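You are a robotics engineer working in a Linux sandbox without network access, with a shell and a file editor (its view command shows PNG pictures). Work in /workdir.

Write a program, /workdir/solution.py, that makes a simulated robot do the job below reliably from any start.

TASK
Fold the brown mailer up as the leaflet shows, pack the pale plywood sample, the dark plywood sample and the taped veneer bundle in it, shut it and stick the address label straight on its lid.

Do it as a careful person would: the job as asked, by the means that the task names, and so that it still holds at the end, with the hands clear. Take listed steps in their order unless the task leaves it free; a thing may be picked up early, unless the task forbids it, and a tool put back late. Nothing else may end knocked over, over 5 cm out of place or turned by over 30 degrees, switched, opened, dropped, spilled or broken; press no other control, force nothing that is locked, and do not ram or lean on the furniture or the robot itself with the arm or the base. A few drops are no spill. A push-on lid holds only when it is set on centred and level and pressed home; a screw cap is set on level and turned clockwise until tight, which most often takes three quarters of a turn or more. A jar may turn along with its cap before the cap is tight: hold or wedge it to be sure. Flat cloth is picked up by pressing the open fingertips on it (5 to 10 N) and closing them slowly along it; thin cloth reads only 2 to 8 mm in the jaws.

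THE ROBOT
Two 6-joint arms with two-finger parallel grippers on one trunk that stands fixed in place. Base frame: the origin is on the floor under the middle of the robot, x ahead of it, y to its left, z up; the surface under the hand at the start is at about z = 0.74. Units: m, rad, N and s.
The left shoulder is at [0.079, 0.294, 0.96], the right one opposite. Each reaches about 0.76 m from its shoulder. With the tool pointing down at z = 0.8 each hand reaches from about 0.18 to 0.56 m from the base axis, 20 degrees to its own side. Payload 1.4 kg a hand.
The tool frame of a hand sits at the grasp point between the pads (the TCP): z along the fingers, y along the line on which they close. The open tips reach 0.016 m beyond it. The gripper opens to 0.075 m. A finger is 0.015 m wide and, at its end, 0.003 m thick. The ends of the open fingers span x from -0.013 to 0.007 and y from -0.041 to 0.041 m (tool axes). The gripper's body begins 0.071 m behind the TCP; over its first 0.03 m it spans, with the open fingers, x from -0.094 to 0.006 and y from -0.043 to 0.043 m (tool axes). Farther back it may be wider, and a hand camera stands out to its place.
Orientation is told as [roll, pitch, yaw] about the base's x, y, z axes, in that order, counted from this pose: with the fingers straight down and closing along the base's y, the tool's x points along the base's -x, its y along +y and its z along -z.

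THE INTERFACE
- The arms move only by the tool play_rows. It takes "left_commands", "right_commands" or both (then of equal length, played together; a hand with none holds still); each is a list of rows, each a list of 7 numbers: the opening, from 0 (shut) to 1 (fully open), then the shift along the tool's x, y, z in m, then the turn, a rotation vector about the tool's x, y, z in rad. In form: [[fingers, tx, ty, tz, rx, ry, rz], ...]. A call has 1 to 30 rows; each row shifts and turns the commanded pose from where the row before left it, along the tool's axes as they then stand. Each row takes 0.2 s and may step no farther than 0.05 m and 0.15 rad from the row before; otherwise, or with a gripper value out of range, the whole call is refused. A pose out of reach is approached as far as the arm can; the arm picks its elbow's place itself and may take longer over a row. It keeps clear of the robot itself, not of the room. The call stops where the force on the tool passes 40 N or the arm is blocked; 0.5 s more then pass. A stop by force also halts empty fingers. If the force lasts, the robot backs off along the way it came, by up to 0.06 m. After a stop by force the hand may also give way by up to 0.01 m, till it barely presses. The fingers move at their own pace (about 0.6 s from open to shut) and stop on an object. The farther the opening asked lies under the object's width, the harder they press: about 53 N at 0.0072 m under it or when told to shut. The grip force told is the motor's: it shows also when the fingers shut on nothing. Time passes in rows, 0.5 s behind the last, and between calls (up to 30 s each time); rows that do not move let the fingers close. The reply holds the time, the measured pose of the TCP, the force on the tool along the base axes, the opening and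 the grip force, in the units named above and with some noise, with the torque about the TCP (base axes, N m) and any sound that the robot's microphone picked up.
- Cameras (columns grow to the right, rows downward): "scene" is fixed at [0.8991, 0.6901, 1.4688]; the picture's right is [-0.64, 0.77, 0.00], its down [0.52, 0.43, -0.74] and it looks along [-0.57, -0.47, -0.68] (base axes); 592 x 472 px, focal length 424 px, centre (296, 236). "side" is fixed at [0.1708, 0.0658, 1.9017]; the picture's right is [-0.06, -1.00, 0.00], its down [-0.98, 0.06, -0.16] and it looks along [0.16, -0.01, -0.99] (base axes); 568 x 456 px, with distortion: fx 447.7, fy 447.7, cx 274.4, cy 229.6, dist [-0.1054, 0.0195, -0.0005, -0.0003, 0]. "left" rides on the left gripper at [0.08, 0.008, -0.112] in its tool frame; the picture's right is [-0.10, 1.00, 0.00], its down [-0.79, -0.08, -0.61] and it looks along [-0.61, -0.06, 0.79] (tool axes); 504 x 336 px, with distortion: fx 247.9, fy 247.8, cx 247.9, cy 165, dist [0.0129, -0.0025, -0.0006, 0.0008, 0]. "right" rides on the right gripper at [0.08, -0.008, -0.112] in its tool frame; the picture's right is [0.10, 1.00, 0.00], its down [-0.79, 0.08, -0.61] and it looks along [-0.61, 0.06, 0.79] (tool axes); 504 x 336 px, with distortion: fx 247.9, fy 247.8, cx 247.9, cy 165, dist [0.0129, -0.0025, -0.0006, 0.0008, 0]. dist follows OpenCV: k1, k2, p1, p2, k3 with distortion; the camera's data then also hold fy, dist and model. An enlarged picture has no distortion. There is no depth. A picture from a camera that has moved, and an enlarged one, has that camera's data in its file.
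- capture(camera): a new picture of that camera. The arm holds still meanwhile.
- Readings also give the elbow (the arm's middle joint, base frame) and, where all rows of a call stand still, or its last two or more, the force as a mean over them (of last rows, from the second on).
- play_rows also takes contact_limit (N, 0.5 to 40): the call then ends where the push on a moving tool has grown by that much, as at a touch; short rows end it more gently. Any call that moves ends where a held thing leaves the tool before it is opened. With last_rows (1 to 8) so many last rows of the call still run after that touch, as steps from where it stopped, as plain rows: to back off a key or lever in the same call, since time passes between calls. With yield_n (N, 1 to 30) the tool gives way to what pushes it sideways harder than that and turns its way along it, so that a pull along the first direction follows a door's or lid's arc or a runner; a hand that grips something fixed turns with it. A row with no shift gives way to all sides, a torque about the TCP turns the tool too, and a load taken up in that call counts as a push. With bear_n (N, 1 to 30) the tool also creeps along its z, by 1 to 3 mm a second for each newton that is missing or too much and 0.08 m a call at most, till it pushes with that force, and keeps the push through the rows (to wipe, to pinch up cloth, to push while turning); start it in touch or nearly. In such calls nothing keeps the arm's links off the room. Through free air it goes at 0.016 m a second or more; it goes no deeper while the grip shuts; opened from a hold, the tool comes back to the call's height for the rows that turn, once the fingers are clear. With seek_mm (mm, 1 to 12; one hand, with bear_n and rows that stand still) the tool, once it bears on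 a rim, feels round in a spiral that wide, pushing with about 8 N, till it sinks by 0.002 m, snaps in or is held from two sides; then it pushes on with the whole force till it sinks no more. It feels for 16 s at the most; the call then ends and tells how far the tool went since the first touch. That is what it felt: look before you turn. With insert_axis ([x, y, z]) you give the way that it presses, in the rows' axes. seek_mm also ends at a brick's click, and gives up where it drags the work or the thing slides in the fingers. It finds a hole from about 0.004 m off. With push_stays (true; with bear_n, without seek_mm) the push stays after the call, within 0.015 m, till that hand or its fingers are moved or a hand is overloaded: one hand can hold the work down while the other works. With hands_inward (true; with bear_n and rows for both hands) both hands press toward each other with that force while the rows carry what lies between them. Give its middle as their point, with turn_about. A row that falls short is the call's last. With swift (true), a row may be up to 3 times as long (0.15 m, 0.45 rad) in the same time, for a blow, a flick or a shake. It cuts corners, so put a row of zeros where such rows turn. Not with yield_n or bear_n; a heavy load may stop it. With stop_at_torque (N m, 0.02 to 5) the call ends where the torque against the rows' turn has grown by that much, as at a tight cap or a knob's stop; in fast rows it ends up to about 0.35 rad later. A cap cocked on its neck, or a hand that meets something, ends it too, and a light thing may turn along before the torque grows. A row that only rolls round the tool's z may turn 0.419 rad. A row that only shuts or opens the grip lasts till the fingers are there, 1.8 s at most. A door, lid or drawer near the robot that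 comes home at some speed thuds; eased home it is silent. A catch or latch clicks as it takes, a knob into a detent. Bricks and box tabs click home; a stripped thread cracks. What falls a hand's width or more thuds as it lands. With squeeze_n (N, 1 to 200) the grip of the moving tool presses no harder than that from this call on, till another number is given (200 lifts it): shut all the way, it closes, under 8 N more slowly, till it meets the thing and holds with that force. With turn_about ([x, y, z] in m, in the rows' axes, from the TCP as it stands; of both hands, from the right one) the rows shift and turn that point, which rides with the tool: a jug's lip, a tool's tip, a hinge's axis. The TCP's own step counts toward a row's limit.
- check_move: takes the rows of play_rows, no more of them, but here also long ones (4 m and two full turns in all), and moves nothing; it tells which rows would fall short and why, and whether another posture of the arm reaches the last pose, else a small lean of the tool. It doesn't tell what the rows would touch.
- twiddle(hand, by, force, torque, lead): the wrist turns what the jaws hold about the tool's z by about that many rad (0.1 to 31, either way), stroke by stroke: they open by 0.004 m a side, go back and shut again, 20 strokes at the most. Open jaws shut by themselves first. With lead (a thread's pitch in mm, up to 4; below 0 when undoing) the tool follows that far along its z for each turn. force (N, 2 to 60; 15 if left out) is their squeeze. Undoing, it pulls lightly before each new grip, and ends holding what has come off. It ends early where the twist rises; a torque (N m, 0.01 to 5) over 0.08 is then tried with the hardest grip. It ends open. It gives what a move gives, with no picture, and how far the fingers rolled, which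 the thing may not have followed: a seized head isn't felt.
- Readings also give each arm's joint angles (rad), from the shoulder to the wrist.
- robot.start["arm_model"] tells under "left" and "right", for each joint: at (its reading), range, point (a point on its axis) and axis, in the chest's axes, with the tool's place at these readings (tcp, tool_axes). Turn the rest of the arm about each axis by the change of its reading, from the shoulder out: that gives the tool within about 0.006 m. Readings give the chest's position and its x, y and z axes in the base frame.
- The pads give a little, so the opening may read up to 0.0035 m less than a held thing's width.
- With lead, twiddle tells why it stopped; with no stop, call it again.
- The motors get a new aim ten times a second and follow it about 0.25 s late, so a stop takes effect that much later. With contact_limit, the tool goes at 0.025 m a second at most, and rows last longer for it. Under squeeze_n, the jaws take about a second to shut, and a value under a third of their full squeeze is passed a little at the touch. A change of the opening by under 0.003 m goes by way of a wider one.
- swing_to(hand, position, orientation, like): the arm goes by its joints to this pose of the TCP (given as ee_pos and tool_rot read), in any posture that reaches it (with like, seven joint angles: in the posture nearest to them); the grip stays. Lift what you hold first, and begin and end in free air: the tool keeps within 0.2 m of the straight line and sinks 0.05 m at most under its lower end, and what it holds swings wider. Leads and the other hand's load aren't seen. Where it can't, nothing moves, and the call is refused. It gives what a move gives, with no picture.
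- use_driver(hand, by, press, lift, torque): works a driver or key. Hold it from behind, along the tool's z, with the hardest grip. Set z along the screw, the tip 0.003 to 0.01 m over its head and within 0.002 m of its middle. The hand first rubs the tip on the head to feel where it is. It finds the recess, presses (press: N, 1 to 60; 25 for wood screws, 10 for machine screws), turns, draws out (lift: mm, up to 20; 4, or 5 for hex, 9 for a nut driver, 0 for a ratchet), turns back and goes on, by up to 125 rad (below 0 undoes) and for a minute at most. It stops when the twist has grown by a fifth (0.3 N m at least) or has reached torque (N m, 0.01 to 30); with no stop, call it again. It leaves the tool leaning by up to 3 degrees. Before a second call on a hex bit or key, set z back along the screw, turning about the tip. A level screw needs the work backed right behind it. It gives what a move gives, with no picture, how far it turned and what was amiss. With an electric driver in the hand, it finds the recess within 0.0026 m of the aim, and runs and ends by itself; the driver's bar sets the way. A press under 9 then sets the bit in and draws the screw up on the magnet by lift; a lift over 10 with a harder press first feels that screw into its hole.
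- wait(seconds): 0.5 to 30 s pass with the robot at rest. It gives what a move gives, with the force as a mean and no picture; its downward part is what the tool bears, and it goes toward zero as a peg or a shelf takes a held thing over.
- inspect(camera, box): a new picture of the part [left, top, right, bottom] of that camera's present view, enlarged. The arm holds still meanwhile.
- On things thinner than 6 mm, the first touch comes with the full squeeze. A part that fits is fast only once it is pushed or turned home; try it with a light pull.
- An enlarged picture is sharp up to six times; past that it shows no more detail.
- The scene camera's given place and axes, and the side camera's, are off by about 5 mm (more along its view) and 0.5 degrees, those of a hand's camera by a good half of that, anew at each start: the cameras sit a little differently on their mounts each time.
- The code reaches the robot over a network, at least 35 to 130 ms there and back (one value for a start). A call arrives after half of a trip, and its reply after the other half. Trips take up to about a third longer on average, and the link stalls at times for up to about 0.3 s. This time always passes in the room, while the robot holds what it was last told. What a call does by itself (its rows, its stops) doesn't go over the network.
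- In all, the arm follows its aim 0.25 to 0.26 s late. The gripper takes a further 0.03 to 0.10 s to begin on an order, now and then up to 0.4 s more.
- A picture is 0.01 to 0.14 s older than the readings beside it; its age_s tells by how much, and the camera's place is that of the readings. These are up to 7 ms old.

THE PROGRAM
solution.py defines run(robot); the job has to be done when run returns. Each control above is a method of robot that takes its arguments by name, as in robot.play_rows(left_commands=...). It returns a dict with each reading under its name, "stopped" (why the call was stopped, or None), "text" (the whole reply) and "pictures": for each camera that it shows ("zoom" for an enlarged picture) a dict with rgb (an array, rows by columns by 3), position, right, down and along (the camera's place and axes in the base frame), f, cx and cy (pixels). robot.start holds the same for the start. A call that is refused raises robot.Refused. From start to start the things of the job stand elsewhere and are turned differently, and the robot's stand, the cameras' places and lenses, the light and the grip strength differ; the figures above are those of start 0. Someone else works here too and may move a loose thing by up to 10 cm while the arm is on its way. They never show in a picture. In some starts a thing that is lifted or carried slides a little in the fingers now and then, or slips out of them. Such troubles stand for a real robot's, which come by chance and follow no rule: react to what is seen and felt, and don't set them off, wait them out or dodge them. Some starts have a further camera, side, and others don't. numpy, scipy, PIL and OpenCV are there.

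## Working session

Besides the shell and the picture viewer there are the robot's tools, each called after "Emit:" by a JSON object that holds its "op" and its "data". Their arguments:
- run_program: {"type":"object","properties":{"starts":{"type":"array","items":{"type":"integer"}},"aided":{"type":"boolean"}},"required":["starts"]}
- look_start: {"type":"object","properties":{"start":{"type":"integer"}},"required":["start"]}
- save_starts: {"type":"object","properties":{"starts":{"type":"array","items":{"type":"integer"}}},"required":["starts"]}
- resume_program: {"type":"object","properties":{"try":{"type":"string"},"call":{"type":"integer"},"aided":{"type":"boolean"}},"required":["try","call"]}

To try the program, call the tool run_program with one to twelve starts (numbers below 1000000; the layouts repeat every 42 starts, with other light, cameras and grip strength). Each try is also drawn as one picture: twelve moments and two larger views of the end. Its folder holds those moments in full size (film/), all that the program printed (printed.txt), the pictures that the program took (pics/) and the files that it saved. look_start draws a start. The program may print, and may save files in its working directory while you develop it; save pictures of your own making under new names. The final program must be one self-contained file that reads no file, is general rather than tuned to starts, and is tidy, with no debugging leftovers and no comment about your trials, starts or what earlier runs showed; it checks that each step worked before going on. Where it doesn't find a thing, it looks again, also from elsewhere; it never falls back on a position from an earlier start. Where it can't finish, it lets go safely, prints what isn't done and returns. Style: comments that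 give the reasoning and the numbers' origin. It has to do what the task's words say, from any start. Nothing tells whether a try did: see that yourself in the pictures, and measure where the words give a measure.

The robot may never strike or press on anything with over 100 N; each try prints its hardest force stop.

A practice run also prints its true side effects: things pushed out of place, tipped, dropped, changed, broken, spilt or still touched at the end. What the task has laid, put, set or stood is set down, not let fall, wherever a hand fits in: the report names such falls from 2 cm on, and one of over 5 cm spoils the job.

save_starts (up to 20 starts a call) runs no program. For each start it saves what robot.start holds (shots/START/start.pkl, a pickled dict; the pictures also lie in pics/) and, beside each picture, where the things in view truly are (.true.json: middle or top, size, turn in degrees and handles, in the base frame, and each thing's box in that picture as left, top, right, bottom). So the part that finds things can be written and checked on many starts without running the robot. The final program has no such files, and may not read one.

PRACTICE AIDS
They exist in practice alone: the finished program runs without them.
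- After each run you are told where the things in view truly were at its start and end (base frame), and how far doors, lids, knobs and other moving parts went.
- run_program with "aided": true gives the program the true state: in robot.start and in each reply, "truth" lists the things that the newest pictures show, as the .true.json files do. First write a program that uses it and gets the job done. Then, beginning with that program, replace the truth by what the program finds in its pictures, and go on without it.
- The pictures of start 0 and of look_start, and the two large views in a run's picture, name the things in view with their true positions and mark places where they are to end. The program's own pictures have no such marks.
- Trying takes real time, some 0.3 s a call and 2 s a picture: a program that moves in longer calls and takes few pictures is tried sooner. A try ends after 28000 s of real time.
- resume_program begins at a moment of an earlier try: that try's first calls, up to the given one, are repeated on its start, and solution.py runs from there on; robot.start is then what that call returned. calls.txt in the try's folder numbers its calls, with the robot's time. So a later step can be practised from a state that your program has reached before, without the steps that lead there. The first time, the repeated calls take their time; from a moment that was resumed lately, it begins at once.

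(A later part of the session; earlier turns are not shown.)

```bash
cd /workdir; cat tidy/t8_move.py
```

```text
# ======================================================================================================================
# Sliding the mailer over the table
# ======================================================================================================================

def routes(rig):
    """Ways (arrays of poses) to places that leave the mailer room, the likelier ones first; the first way is to stay.

    They are the shortest paths on a lattice of poses. Both arms reach all parts of the mailer best at x = 430, with
    its front toward the robot and turned by 16 degrees either way.
    """
    now, pitch = rig.pose(), array([20, 20, 6])
    yield now[None]
    low = np.minimum(np.ceil(([280, -180, -140] - now) / pitch), 0)
    high = np.maximum(np.floor(([500, 290, -40] - now) / pitch), 0)
    poses = now + pitch * np.stack(np.meshgrid(*map(np.arange, low, high + 1), indexing="ij"), -1)
    outline, cells = borders_of(rig.angles), GRID + (TABLE + 10) * Z

    def gaps_to(names, height):
        """At each pose, how far the mailer's parts under this height are from these blocks; below 0 within them."""
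        away = np.min([rig.blocks[name].away(cells) for name in names], 0)
        away, points = away - depth_in(away == 0), outline[outline[:, 2] < height]
        return np.stack([lookup(away, poses[:, :, k, None] * [1, 1, 0] + points @ rot(Z, yaw).T).min(-1)
                         for k, yaw in enumerate(poses[0, 0, :, 2])], -1).ravel()

    gaps = np.minimum(gaps_to(["clutter"], np.inf), gaps_to(["feeder", "label"], 110))
    samples = sum(gaps_to([name], 45) < 30 for name in SAMPLES if name in rig.blocks)  # these can be set aside
    tolls, index, links = 1 + samples + shortfall(gaps, 30, 6), np.arange(len(gaps)).reshape(poses.shape[:3]), []
    for move in array(list(np.ndindex(3, 3, 3)))[14:] - 1:  # one of each pair of opposite neighbours
        i, j = (index[tuple(slice(max(0, d), n + min(0, d)) for d, n in zip(way, index.shape))].ravel()
                for way in (move, -move))
        links.append((norm(move) * (tolls[i] + tolls[j]) / 2, i, j))
    lengths, i, j = map(np.concatenate, zip(*links))
    start, poses = index[tuple((-low).astype(int))], poses.reshape(-1, 3)
    far, origins = dijkstra(coo_matrix((lengths, (i, j)), shape=(len(poses),) * 2), False, start, True)
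    x, y, yaw = poses.T
    cost = ((x - 430) / 30) ** 2 + (y / 150) ** 2 + ((np.abs(yaw + 90) - 16) / 11) ** 2
    cost += far / 15 + 0.4 * samples + shortfall(gaps, 70, 25)
    cost[(gaps < 14) | (np.abs((poses - now) / pitch).max(1) < 1.5)] = np.inf
    for alike in (1.4, 0.5):  # first poses that are unlike each other, then those between them
        left = cost.copy()
        while left.min() < 40:
            path = [left.argmin()]
            cost[path[0]] = np.inf
            left[np.abs((poses - poses[path[0]]) / pitch / [1, 2, 1]).max(1) < alike] = np.inf
            while path[-1] != start:
                path.append(origins[path[-1]])
            way = poses[path[::-1]]
            way[1:-1] = (way[:-2] + way[1:-1] + way[2:]) / 3
            yield way


def rate_slide(rig, hand, goals, way, angles, touch):
    """The worst cost of each goal at five poses along a way; it is infinite where a joint would have to flip."""
    Qs, _, costs = zip(*[rate_goals(rig.moved(pose), hand, goals, angles, touch)
                         for pose in way[np.linspace(0, len(way) - 1, 5).astype(int)]])
    return np.where(np.abs(np.diff(Qs, axis=0)).max((0, 2)) > 1.5, np.inf, np.max(costs, 0))


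def haul(rig, way):
    """Slides the mailer along a way by an ear of a wall that is still low."""
    def rated(rig, stage):
        return rate_goals(rig, hand, stage.goals, stage.angles, stage.touch)[2]

    best = np.inf
    for wall in [wall for wall, highest in (("bw", 20), ("fw", 55)) if rig.angles[wall] < highest]:
        pinches, stages = pinch_stages(rig, wall, max(12, rig.angles[wall] + 10))
        flat = [rig.angles[("r" if pinch.side > 0 else "l") + wall[0] + "e"] <= 15 for pinch in pinches]
        for hand in NAME:
            cost = np.where(flat, stages[0].cost, np.inf) + np.max([rated(rig, stage) for stage in stages], 0)
            if cost.min() < best:
                cost += np.maximum(rate_slide(rig, hand, stages[-1].goals, way, stages[-1].angles, stages[-1].touch),
                                   rated(rig.moved(way[-1]), stages[0]))
            if cost.min() < best:
                best, choice = cost.min(), (hand, pinches[cost.argmin()], rig.angles[wall])
    yield best
    hand, pinch, rest = choice
    top = max(12, rest + 10)
    make_room_for(rig, hand)
    travel(rig, hand, pinch.above(rest), 70)
    pinch.take(rig, hand, rest, top)
    grip = pinch.clamped(top - 4, 64).by(0, 0, 4)
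    rig.go({hand: [rig.into(grip, pose) for pose in way]}, step=15, turn=0.07, tries=0)
    rig.set_pose(*way[-1])
    # The opening jaws would kick the mailer aside, so the other hand pins it meanwhile, if it has room.
    pins = by_pressing(lambda _, jaws: abs(jaws - 56) / 20)(rig, -hand, [Stage(rig.at(hand), rig.angles)])
    pin = next((goal for _, goal, B in pins if apart(B, rig.balls(hand), BEHIND > 15) > 75), None)
    if pin:
        try:
            hold(rig, -hand, pin, 8)
        except Blocked:
            pin = None
    pinch.drop(rig, hand, top - 8)
    if pin:
        let_go(rig, -hand)


def carry(rig, way):
    """Slides the mailer along a way by its standing front wall."""
    wall, shift = fold(rig.angles)["fw"]
    grips = [Goal(wall @ [x, -103, 1.5] + shift, rot(wall[:, 2], lean) @ frame(wall[:, 1], camera * wall[:, 0]), 26)
             for x in (30, -30) for lean in range(-50, 51, 10) for camera in (1, -1)]
    aboves, best, touch = [grip.by(*-50 * grip.R[:, 2]) for grip in grips], np.inf, {"fw": 60}
    for hand in NAME:
        costs = [rate_goals(rig.moved(pose), hand, aboves, rig.angles, touch)[2] for pose in way[[0, -1]]]
        cost = np.max([rate_slide(rig, hand, grips, way, rig.angles, touch), *costs], 0)
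        cost += [abs(grip.R[0, 2]) for grip in grips]
        if cost.min() < best:
            best, choice = cost.min(), (hand, grips[cost.argmin()], aboves[cost.argmin()])
    yield best
    hand, grip, above = choice
    make_room_for(rig, hand)
    travel(rig, hand, above, grip.jaws)
    rig.go({hand: grip}, step=12)
    rig.grip(hand, 0, still=3, squeeze_n=30)
    rig.go({hand: [rig.into(grip.but(jaws=0), pose) for pose in way]}, step=15, turn=0.07, tries=0)
    rig.set_pose(*way[-1])
    rig.grip(hand, grip.jaws, squeeze_n=200)
    rig.go({hand: above}, step=20)


def slide(rig, way):
    """Moves the mailer along a way, as far as one grip can take it; gives the rest of the way."""
    means = [carry] * int(rig.angles["fw"] > 55) + [haul] * int(rig.angles["bw"] < 20)
    for end in sorted({max(2, round(len(way) * share)) for share in (1, 0.8, 0.6, 0.45, 0.3, 0.15)}, reverse=True):
        for work in (move(rig, way[:end]) for move in means):
            if next(work) < 12:
                next(work, None)
                return way[end - 1:]
    raise Trouble("no hand can slide the mailer")


# ======================================================================================================================
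# Moving the samples
# ======================================================================================================================

# Grips across a sample's width, in its own frame, and their cost. An upright hand at its middle is best; a leaning
# one stays higher, so that the corners of its tips clear the table.
GRIPS = [(Goal([x, 0, 4 + 5 * abs(np.sin(rad(lean)))], rot(Y, lean) @ frame(-Z, camera * X), 72),
          (lean / 30) ** 2 + abs(x) / 15)
         for lean in range(-54, 55, 9) for camera in (1, -1) for x in (0, -14, 14, -28, 28)]
SKEWS = (0, -14, 14, -26, 26)  # the jaws may meet a sample askew, since it turns straight as they shut
Place = namedtuple("Place", "pose height cost")  # for a sample; the height is that of its underside over the table


def takes(rig, name):
    """The goals for taking a sample with each of the GRIPS at each of the SKEWS, and each hand's cost for them."""
    goals = [rig.into(grip.but(R=rot(Z, skew) @ grip.R), rig.things[name]) for grip, _ in GRIPS for skew in SKEWS]
    liking = [cost + (skew / 10) ** 2 for _, cost in GRIPS for skew in SKEWS]
    ways, touches = [[goal, goal.by(0, 0, 50)] for goal in goals], [{name: 40, "table": 15}] * 2
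    return goals, {hand: rate_ways(rig, hand, ways, liking, touches) for hand in NAME}


def grip_cost(rig, name):
    return min(cost.min() for cost in takes(rig, name)[1].values())


def plan_transfer(rig, name, places):
    """The cost of bringing a sample to the best of these places, and the hand, its two goals and that place."""
    (goals, costs), best, choice = takes(rig, name), np.inf, None
    touches = [{name: 40, "table": 15, "base": 15}] * 3
    for hand, first in costs.items():
        best_skews = first.reshape(len(GRIPS), -1).argmin(1) + np.arange(len(GRIPS)) * len(SKEWS)
        for i in sorted(best_skews, key=first.item):
            if first[i] >= best:
                break
            grip = GRIPS[i // len(SKEWS)][0]
            puts = [rig.into(grip, array(place.pose) + turn * Z).by(0, 0, place.height, jaws=56)
                    for place in places for turn in (0, 180)]
            ways = [[put, put.by(0, 0, 35), put.by(0, 0, 100 - put.p[2])] for put in puts]
            cost = first[i] + rate_ways(rig, hand, ways, np.repeat([place.cost for place in places], 2), touches)
            if cost.min() < best:
                best, choice = cost.min(), (hand, goals[i], puts[cost.argmin()], places[cost.argmin() // 2])
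    return best, choice


def rake(rig, name):
    """Where a sample is too far off or too hemmed in to be gripped, pushes it 60 mm homeward or along an axis."""
    pose, best = rig.things[name], np.inf
    R, centre = rot(Z, pose[2]), array([*pose[:2], TABLE + 8])
    cells, taken = GRID + centre * Z, footprint(rig) | (rig.blocks["clutter"].table == 0)
    touches = [{name: far, "table": 15} for far in (30, 30, 999)]
    for hand in NAME:
        home = unit((shoulder(hand) - centre) * [1, 1, 0])
        far_corner = min((R @ [x, y, 0] for x in (-36, 36) for y in (-24, 24)), key=lambda corner: corner @ home)
        for direction, spot in [(home, far_corner)] + [(R @ axis, -R @ (axis * SAMPLE)) for axis in (X, -X, Y, -Y)]:
            then = copy.copy(rig)
            then.things, then.blocks = dict(rig.things), dict(rig.blocks)
            note_sample(then, name, pose + 60 * direction)
            covered = then.blocks[name].away(cells) < 8
            if (covered & taken).any() or any(block.away(cells[covered]).min() == 0
                                              for other, block in rig.blocks.items() if other != name):
                continue
            forward = rig.axes.T @ direction
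            starts = [Goal(rig.to_mailer(centre + spot) - 24 * forward, R) for R in POSES[POSES[:, 2, 2] < -0.6][::2]]
            liking = [3 * (1 + start.R[2, 2]) + 3 * max(0, start.R[:, 2] @ forward) for start in starts]
            ways = [[start.by(0, 0, 45), start, start.by(*85 * forward)] for start in starts]
            cost = min(20, grip_cost(then, name)) + rate_ways(rig, hand, ways, liking, touches)
            if cost.min() < best:
                best, choice = cost.min(), (hand, ways[cost.argmin()], forward, then.things[name])
    yield best
    hand, (above, start, end), forward, pose = choice
    make_room_for(rig, hand)
    travel(rig, hand, above, 0)
    rig.go({hand: [start, end]}, step=10)
    rig.go({hand: end.by(*50 * Z - 7 * forward)})
    note_sample(rig, name, pose)


def transfer(rig, name, places):
    """Sets a sample down at the best of these places, and gives that place."""
    for _ in range(10):
        _, choice = plan_transfer(rig, name, places)
        if not choice:
            if grip_cost(rig, name) < np.inf:
                raise Trouble(f"no hand can carry the {name} to its place")
            work = rake(rig, name)
            if next(work) == np.inf:
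                raise Trouble(f"the {name} lies out of reach")
            next(work, None)
            search(rig, name)
            continue
        hand, take, put, place = choice
        before = rig.things[name]
        make_room_for(rig, hand)
        travel(rig, hand, take.by(0, 0, 50), 72)
        moved = seek(rig, name, [snap(rig, NAME[hand])])  # someone may have moved it meanwhile
        if moved is None:
            search(rig, name)
        elif moved <= 6:
            take = take.by(*rig.axes.T @ ((rig.things[name] - before) * [1, 1, 0]))
            if fetch(rig, name, hand, take, put, place.height):
                note_sample(rig, name, place.pose)
                return place
            search(rig, name)
    raise Trouble(f"the {name} could not be picked up")


def fetch(rig, name, hand, take, put, height):
    """Takes a sample and sets it down. If that fails, it gives False, with the hand empty and raised."""
    def holding():
        return 43 < arm.opening < 52  # it is 48 mm wide

    arm, raised = rig.arm[hand], take.by(0, 0, 85, jaws=40)
    rig.go_exactly(hand, take.by(0, 0, 24), 2, step=15)
    rig.go({hand: take}, step=15)
    rig.grip(hand, 40, still=3, squeeze_n=30)
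    try:
        if not holding():
            raise Trouble(f"the {name} is not between the jaws")
        rig.go({hand: raised}, step=25, tries=0)
        del rig.blocks[name]
        travel(rig, hand, put.by(0, 0, 95 - height), load=58)
        rig.go_exactly(hand, put.by(0, 0, 12, jaws=40), 2, step=25, tries=0)
        if not holding():
            raise Trouble(f"the {name} has slipped out")
    except Trouble as trouble:
        print(f"Trying again: {trouble}.")
        if holding():  # it goes back to where it lay, rather than fall
            with suppress(Trouble):
                if norm((rig.at(hand) - take.p)[:2]) > 20:
                    travel(rig, hand, raised, load=58)
                rig.go({hand: take.but(jaws=40)}, step=10)
        note_sample(rig, name, [*rig.to_base(rig.at(hand))[:2], rig.things[name][2]])
        opened = rig.goal(hand).but(jaws=72)
        rig.go({hand: [opened, opened.by(0, 0, max(0, 90 - opened.p[2]))]}, squeeze_n=200)
        return False
    rig.go({hand: put.but(jaws=40, force=-2 * Z)}, step=6)
    rig.grip(hand, 58, squeeze_n=200)
    rig.go({hand: put.by(0, 0, 95 - height, jaws=58)}, step=25)
    return True


def spare_places(rig, name, used):
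    """Free places on the table for a sample, on its own side and off the used cells, near where a hand reaches best."""
    gaps = np.minimum(depth_in(~used), depth_in(rig.blocks["clutter"].table & ~footprint(rig, 15)) - 10)
    side, cells = np.sign(rig.things[name][1] - rig.origin[1]), GRID[::4, ::4].reshape(-1, 3) + (TABLE + SAMPLE[2]) * Z
    free = np.min([lookup(gaps, cells)] + [block.away(cells) - 22 for other, block in rig.blocks.items()
                                           if other != name], 0)
    cost = norm((cells[:, :2] - [380, side * 450]) / [100, 110], axis=1) ** 2 + shortfall(free, 75, 20)
    cost[(free <= 52) | (cells[:, 1] * side <= 0)] = np.inf
    return [Place((*cells[i, :2], yaw), 0, cost[i])
            for i in np.argsort(cost)[:8] if cost[i] < 8 for yaw in (0, 60, 120)]


def pack(rig, name):
    """Lays a sample across the box. Two go side by side, which leaves the fingers room, and the third on top of them.

    A sample that is awkward to take is first moved to a better place on the table.
    """
    low = [np.sign(x) for x, _, z in rig.packed.values() if z < 10]
    slots = [(30 * side, 3, 0) for side in (1, -1) if side not in low]
    if len(low) == len(rig.packed):
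        slots += [(30 * side, 21, 3) for side in low] + [(0, 21, 0)] * (len(low) == 2)
    places = [Place(rig.base_pose(x, 8, 90), height, cost) for x, height, cost in slots]
    cost, _ = plan_transfer(rig, name, places)
    awkward = cost > 12 and grip_cost(rig, name) > 1
    yield 11 if awkward else min(cost, 29)
    if awkward or cost == np.inf:
        transfer(rig, name, spare_places(rig, name, footprint(rig, 90)))
    else:
        place = transfer(rig, name, places)
        rig.packed[name] = rig.to_mailer([*place.pose[:2], TABLE + place.height])
        del rig.blocks[name]
```

```bash
cd /workdir; cat tidy/tz_job.py; cat tools/mock2.py
```

```text
# ======================================================================================================================
# The job
# ======================================================================================================================

def under(rig, angle, *creases):
    return [name for name in creases if rig.angles[name] < angle]


# The steps, in the leaflet's order. undone(rig) lists the parts of a step that are still to do, and work(rig, part)
# plans and does one of them. Up to the cost `good`, a step is done where the mailer stands. The angles are the least
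# with which the next steps work.
Step = namedtuple("Step", "name undone work good")
STEPS = [
    Step("crease the front wall", lambda rig: under(rig, 14, "fw"), crease_front_wall, 6),
    Step("raise the front wall", lambda rig: under(rig, 66 if rig.front_pushes > 1 else 79, "fw"),
         raise_front_wall, 12),
    Step("fold the back ears", lambda rig: under(rig, 68, "rbe", "lbe"), fold_back_ear, 5.5),
    Step("raise the back wall", lambda rig: under(rig, 36, "bw") and ["rbe", "lbe"], raise_back_wall, 13),
    Step("fold the front ears", lambda rig: under(rig, 66, "rfe", "lfe"), fold_front_ear, 6),
    Step("raise the sides", lambda rig: under(rig, 15, "row", "low"), raise_side, 5),
    Step("roll the sides in", lambda rig: [side + "ow" for side in "rl" if side not in rig.latched], roll_side, 6.5),
    Step("pack the samples", lambda rig: [name for name in SAMPLES if name not in rig.packed], pack, 12),
    Step("fold the wings", lambda rig: under(rig, 50, "l") and under(rig, 91, "rlw", "llw"), fold_wing, 8),
    Step("fold the tuck flap", lambda rig: under(rig, 38, "tf"), fold_tuck_flap, 9),
    Step("shut the lid", lambda rig: under(rig, 170 - rig.angles["bw"], "l"), shut_lid, 7),
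    Step("stick the label on", lambda rig: ["label"] if rig.label_askew is None else [], stick_label, np.inf),
]


def plan_step(rig, step, parts):
    """The cheapest of these parts of a step: its cost, and its work, ready to be resumed."""
    works = {part: step.work(rig, part) for part in parts}
    cost, part = min((next(work), part) for part, work in works.items())
    return cost, works[part]


def passed_over(rig, way, grow):
    """The cells that the mailer comes within 22 mm of on a way, and those within grow of where it ends."""
    return np.any([footprint(rig.moved(pose), 22) for pose in way] + [footprint(rig.moved(way[-1]), grow)], 0)


def lying_in(rig, cells):
    return [name for name in SAMPLES if name not in rig.packed
            and cells[rig.blocks[name].away(GRID + (TABLE + SAMPLE[2]) * Z) == 0].any()]


def restage(rig, step, parts, cost):
    """Slides the mailer to where a step costs less, after setting aside the samples in the way; False if it can't."""
    best, choice, began = min(cost - 2, 30), None, time.process_time()
    stuck = {name for name in SAMPLES
             if name in rig.blocks and grip_cost(rig, name) == np.inf and next(rake(rig, name)) == np.inf}
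    for way in routes(rig):
        if time.process_time() - began > (60 if cost == np.inf and not choice else 20):
            break
        used = passed_over(rig, way, 75)  # the hands need some room round the mailer, except to pack it
        aside = lying_in(rig, passed_over(rig, way, 22) if step.work is pack else used)
        if (len(way) == 1 and not aside) or stuck & set(aside) or not all(spare_places(rig, n, used) for n in aside):
            continue
        there = rig.moved(way[-1])
        there.blocks = {name: block for name, block in rig.blocks.items() if name not in aside}
        cost_there = plan_step(there, step, parts)[0] + max(0, len(way) - 8) / 2
        if cost_there < best:
            best, choice = cost_there, (way, used, aside)
        if cost_there < step.good:
            break
    if not choice:
        return False
    way, used, aside = choice
    for name in sorted(aside, key=lambda name: -abs(rig.things[name][1])):
        transfer(rig, name, spare_places(rig, name, used))
    for _ in range(3):
        park(rig)
        if len(way) > 1:
            way = slide(rig, way)
            park(rig)
        look(rig)
        if len(way) < 3 or np.abs(way[0] - rig.pose()).max() > 20:
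            break
        way[0] = rig.pose()
    return True


def perform(rig, step, parts, elsewhere):
    """Does one part of a step. The mailer is moved first where that helps, or where the step is wanted elsewhere."""
    mishaps = 0
    for moves in range(6):
        cost, work = plan_step(rig, step, parts)
        cost_here = np.inf if elsewhere and not moves and step.good < np.inf else cost
        if cost_here < step.good or moves == 5 or (mishaps > 1 and cost < np.inf):
            break
        try:
            if not restage(rig, step, parts, cost_here):
                break
        except Trouble as trouble:
            print(f"Trying again: {trouble}.")
            mishaps += 1
            retreat(rig)
            look(rig)
    if cost == np.inf:
        raise Trouble(f"the arms find no way to {step.name}")
    next(work, None)


def retreat(rig):
    """After a mishap, each hand near the mailer stops pressing, lets go and draws back; then both park."""
    for hand, arm in rig.arm.items():
        tips = rig.at(hand)
        if norm(tips[:2]) < 300 and tips[2] < 260:
            # Shut fingers may be in a gap, so they open only to let go of something; a label on its way is kept.
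            jaws = min(75, arm.opening + 14 * (arm.opening > 1 or rig.label_laid))
            free = rig.goal(hand).but(p=tips, force=0 * Z, jaws=0 if rig.label_plan and hand == RIGHT else jaws)
            with suppress(Trouble):
                rig.go({hand: free}, squeeze_n=200)
            with suppress(Trouble):
                rig.go({hand: backed(rig, hand, free, 70)}, step=20)
    rig.held = {}
    for hand in in_turn(rig):
        try:
            park(rig, hand)
        except Trouble:  # the robot's own swing is the last resort
            rig.arm[hand].measured = WATCH.copy()
            rig.arm[hand].rest()
            rig.anchor(hand)


def do_steps(rig):
    """Does the first undone step and looks at the result, again and again till none is left."""
    attempts, blocked, began = Counter(), None, time.process_time()
    while step := next((step for step in STEPS if step.undone(rig)), None):
        parts = step.undone(rig)
        task = step.name, len(parts)
        attempts[task] += 1
        if attempts[task] > 6 or time.process_time() - began > 900:
            raise Trouble(f"the attempts to {step.name} don't succeed")
        rig.wary = attempts[task] > 1
        try:  # what has failed twice, or was blocked, is tried in another place
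            perform(rig, step, parts, elsewhere=task == blocked or attempts[task] in (3, 5))
            blocked = None
            park(rig)
        except Exception as error:  # whatever it was, the pictures will tell how things stand
            print(f"Trying again: {error}.")
            blocked = task if isinstance(error, Blocked) else None
            retreat(rig)
        look(rig)


def run(robot):
    rig = Rig(robot)
    try:
        survey(rig)
        look(rig)
        do_steps(rig)
    except Exception as error:
        print(f"Giving up: {error}.")
        print("Not done: " + ", ".join(step.name for step in STEPS if step.undone(rig)) + ".")
        retreat(rig)
        return
    if rig.label_askew > 10:
        print(f"Not done: the label is on the lid, but {rig.label_askew:.0f} degrees askew.")
    else:
        print(f"Done: the mailer is packed and shut, and its label is straight to {rig.label_askew:.0f} degrees.")
# the tidy program on an ideal robot: mock2.py START ; dumps rows to /tmp/m_startN/rows_tidy.pkl
import os,sys,pickle,json,glob,traceback
s0=int(sys.argv[1]); os.makedirs(f'/tmp/m_start{s0}',exist_ok=True); os.chdir(f'/tmp/m_start{s0}'); exec(compile(open(os.environ.get('SOL','/tmp/tidy.py')).read(),os.environ.get('SOL','/tmp/tidy.py'),'exec'))
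CALLS=[]
class Mock:
    class Refused(Exception): pass
    def __init__(s):
        s.start=pickle.load(open(f'/workdir/shots/{s0%42}/start.pkl','rb')); s.t=0
        s.th={t['name']:t for f in glob.glob(f'/workdir/shots/{s0%42}/pics/*.true.json') for t in json.load(open(f))['things']}
        s.pose={h:fk(h,np.delete(array(s.start[NAME[h]+'_joint angles']),2))[:2] for h in NAME}; s.l=dict(s.start,text='t: 0',stopped=None)
    def play_rows(s,**k):
        for h in NAME:
            p,R=s.pose[h]
            for r in k.get(NAME[h]+'_commands',[]): p=p+R@array(r[1:4])*1000; R=R@expm(r[4:]); s.l[NAME[h]+'_opening']=r[0]*.075
            s.pose[h]=p,R; s.l[NAME[h]+'_joint angles']=np.insert(ik(h,p,R)[0],2,0)
        s.t+=.5+.2*max(len(k.get(n+'_commands',[])) for n in NAME.values()); s.l['t']=round(s.t,1)
        CALLS.append((STEP[0],{n:len(v) if n.endswith('commands') else v for n,v in k.items()},np.r_[s.pose[-1][0],logm(s.pose[-1][1]),s.l['left_opening']*1000,s.pose[1][0],logm(s.pose[1][1]),s.l['right_opening']*1000]))
        return dict(s.l)
    def capture(s,camera): return dict(s.l,pictures=s.start['pictures'])
    def inspect(s,**k): return dict(s.l)
    def wait(s,seconds): CALLS.append((STEP[0],{'wait':seconds},np.zeros(14))); return dict(s.l)
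    def swing_to(s,**k): return dict(s.l)
STEP=['survey']
Rig.missing_force=lambda s,h:array([0,0,1e-6]); Rig.at=lambda s,h,pt=TIP:s.goal(h,pt).p; Rig.tool_axes=lambda s,h:s.goal(h).R
_latch=latch
def latch(rig,*a):
    _latch(rig,*a); rig.clicks+=1
_tk=Pinch.take
def _take(*a):
    try: _tk(*a)
    except Trouble as e:
        if 'ear slips' not in str(e): raise
Pinch.take=_take
fit_sheet=lambda *a:(array([2,1,0,-4,1,3,0.]),1)
def look(rig): pass
def survey(rig):
    t=m.th['brown mailer']; rig.set_pose(t['centre'][0]*1000,t['centre'][1]*1000,(t['yaw']+270)%360-270)
    rig.go_by_joints({h:WATCH for h in NAME},75); T={n.split()[0]:array([t['centre'][0]*1000,t['centre'][1]*1000,t['yaw']]) for n,t in m.th.items() if 'sample' in n or 'bundle' in n or n=='address label'}
    for n,k in zip(SAMPLES,('pale','dark','taped')): note_sample(rig,n,T[k])
    note_label(rig,T['address']); views=[View(p) for c,p in m.start['pictures'].items() if c in rig.fixed]
    for v in views:
        for h in NAME: hide_arm(v,Arm(h,dict(m.start,left_opening=.075,right_opening=.075)))
    known=footprint(rig,25)|np.any([k.away(GRID*[1,1,0]+k.centre*Z)<(55 if n=='feeder' else 30) for n,k in rig.blocks.items()],0)|((GRID[...,0]<590)&(GRID[...,0]>200)&(np.abs(GRID[...,1]-40)<600)); rig.blocks['clutter']=c=Clutter(views,known)
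    if os.path.exists('clutter.pkl'):
        gap,table=pickle.load(open('clutter.pkl','rb')); print('clutter differs',np.abs(gap-c.gap).max(),(table!=c.table).sum()); c.gap,c.table=gap,table
_pf=perform
def perform(rig,step,parts,elsewhere):
    STEP[0]=step.name
    try: _pf(rig,step,parts,elsewhere)
    except Exception: traceback.print_exc(); raise
    if os.environ.get('V'): print(step.name,parts,rig.pose().round(),round(m.t))
def retreat(rig): raise KeyboardInterrupt
fit_block=lambda v,p,*a:(array(p),1); seek=lambda *a:0; snap=lambda *a:None; find_label=lambda v:(0,0); fit_label=lambda v,p:(B.things['label'],1)
_rd=Arm.read
def _r(s,l): _rd(s,l); s.opening=47 if abs(s.opening-40)<.1 else s.opening
Arm.read=_r; _i=Rig.__init__
def _init(s,r): global B; B=s; _i(s,r)
Rig.__init__=_init
if os.environ.get('NOCLOCK'): time.process_time=lambda:0
m=Mock(); t0=time.time()
try: run(m)
except KeyboardInterrupt: print('FAIL',STEP)
pickle.dump(CALLS,open('rows_tidy.pkl','wb'))
print('start',s0,'time',round(m.t),'cpu',round(time.time()-t0),'calls',len(CALLS))
```

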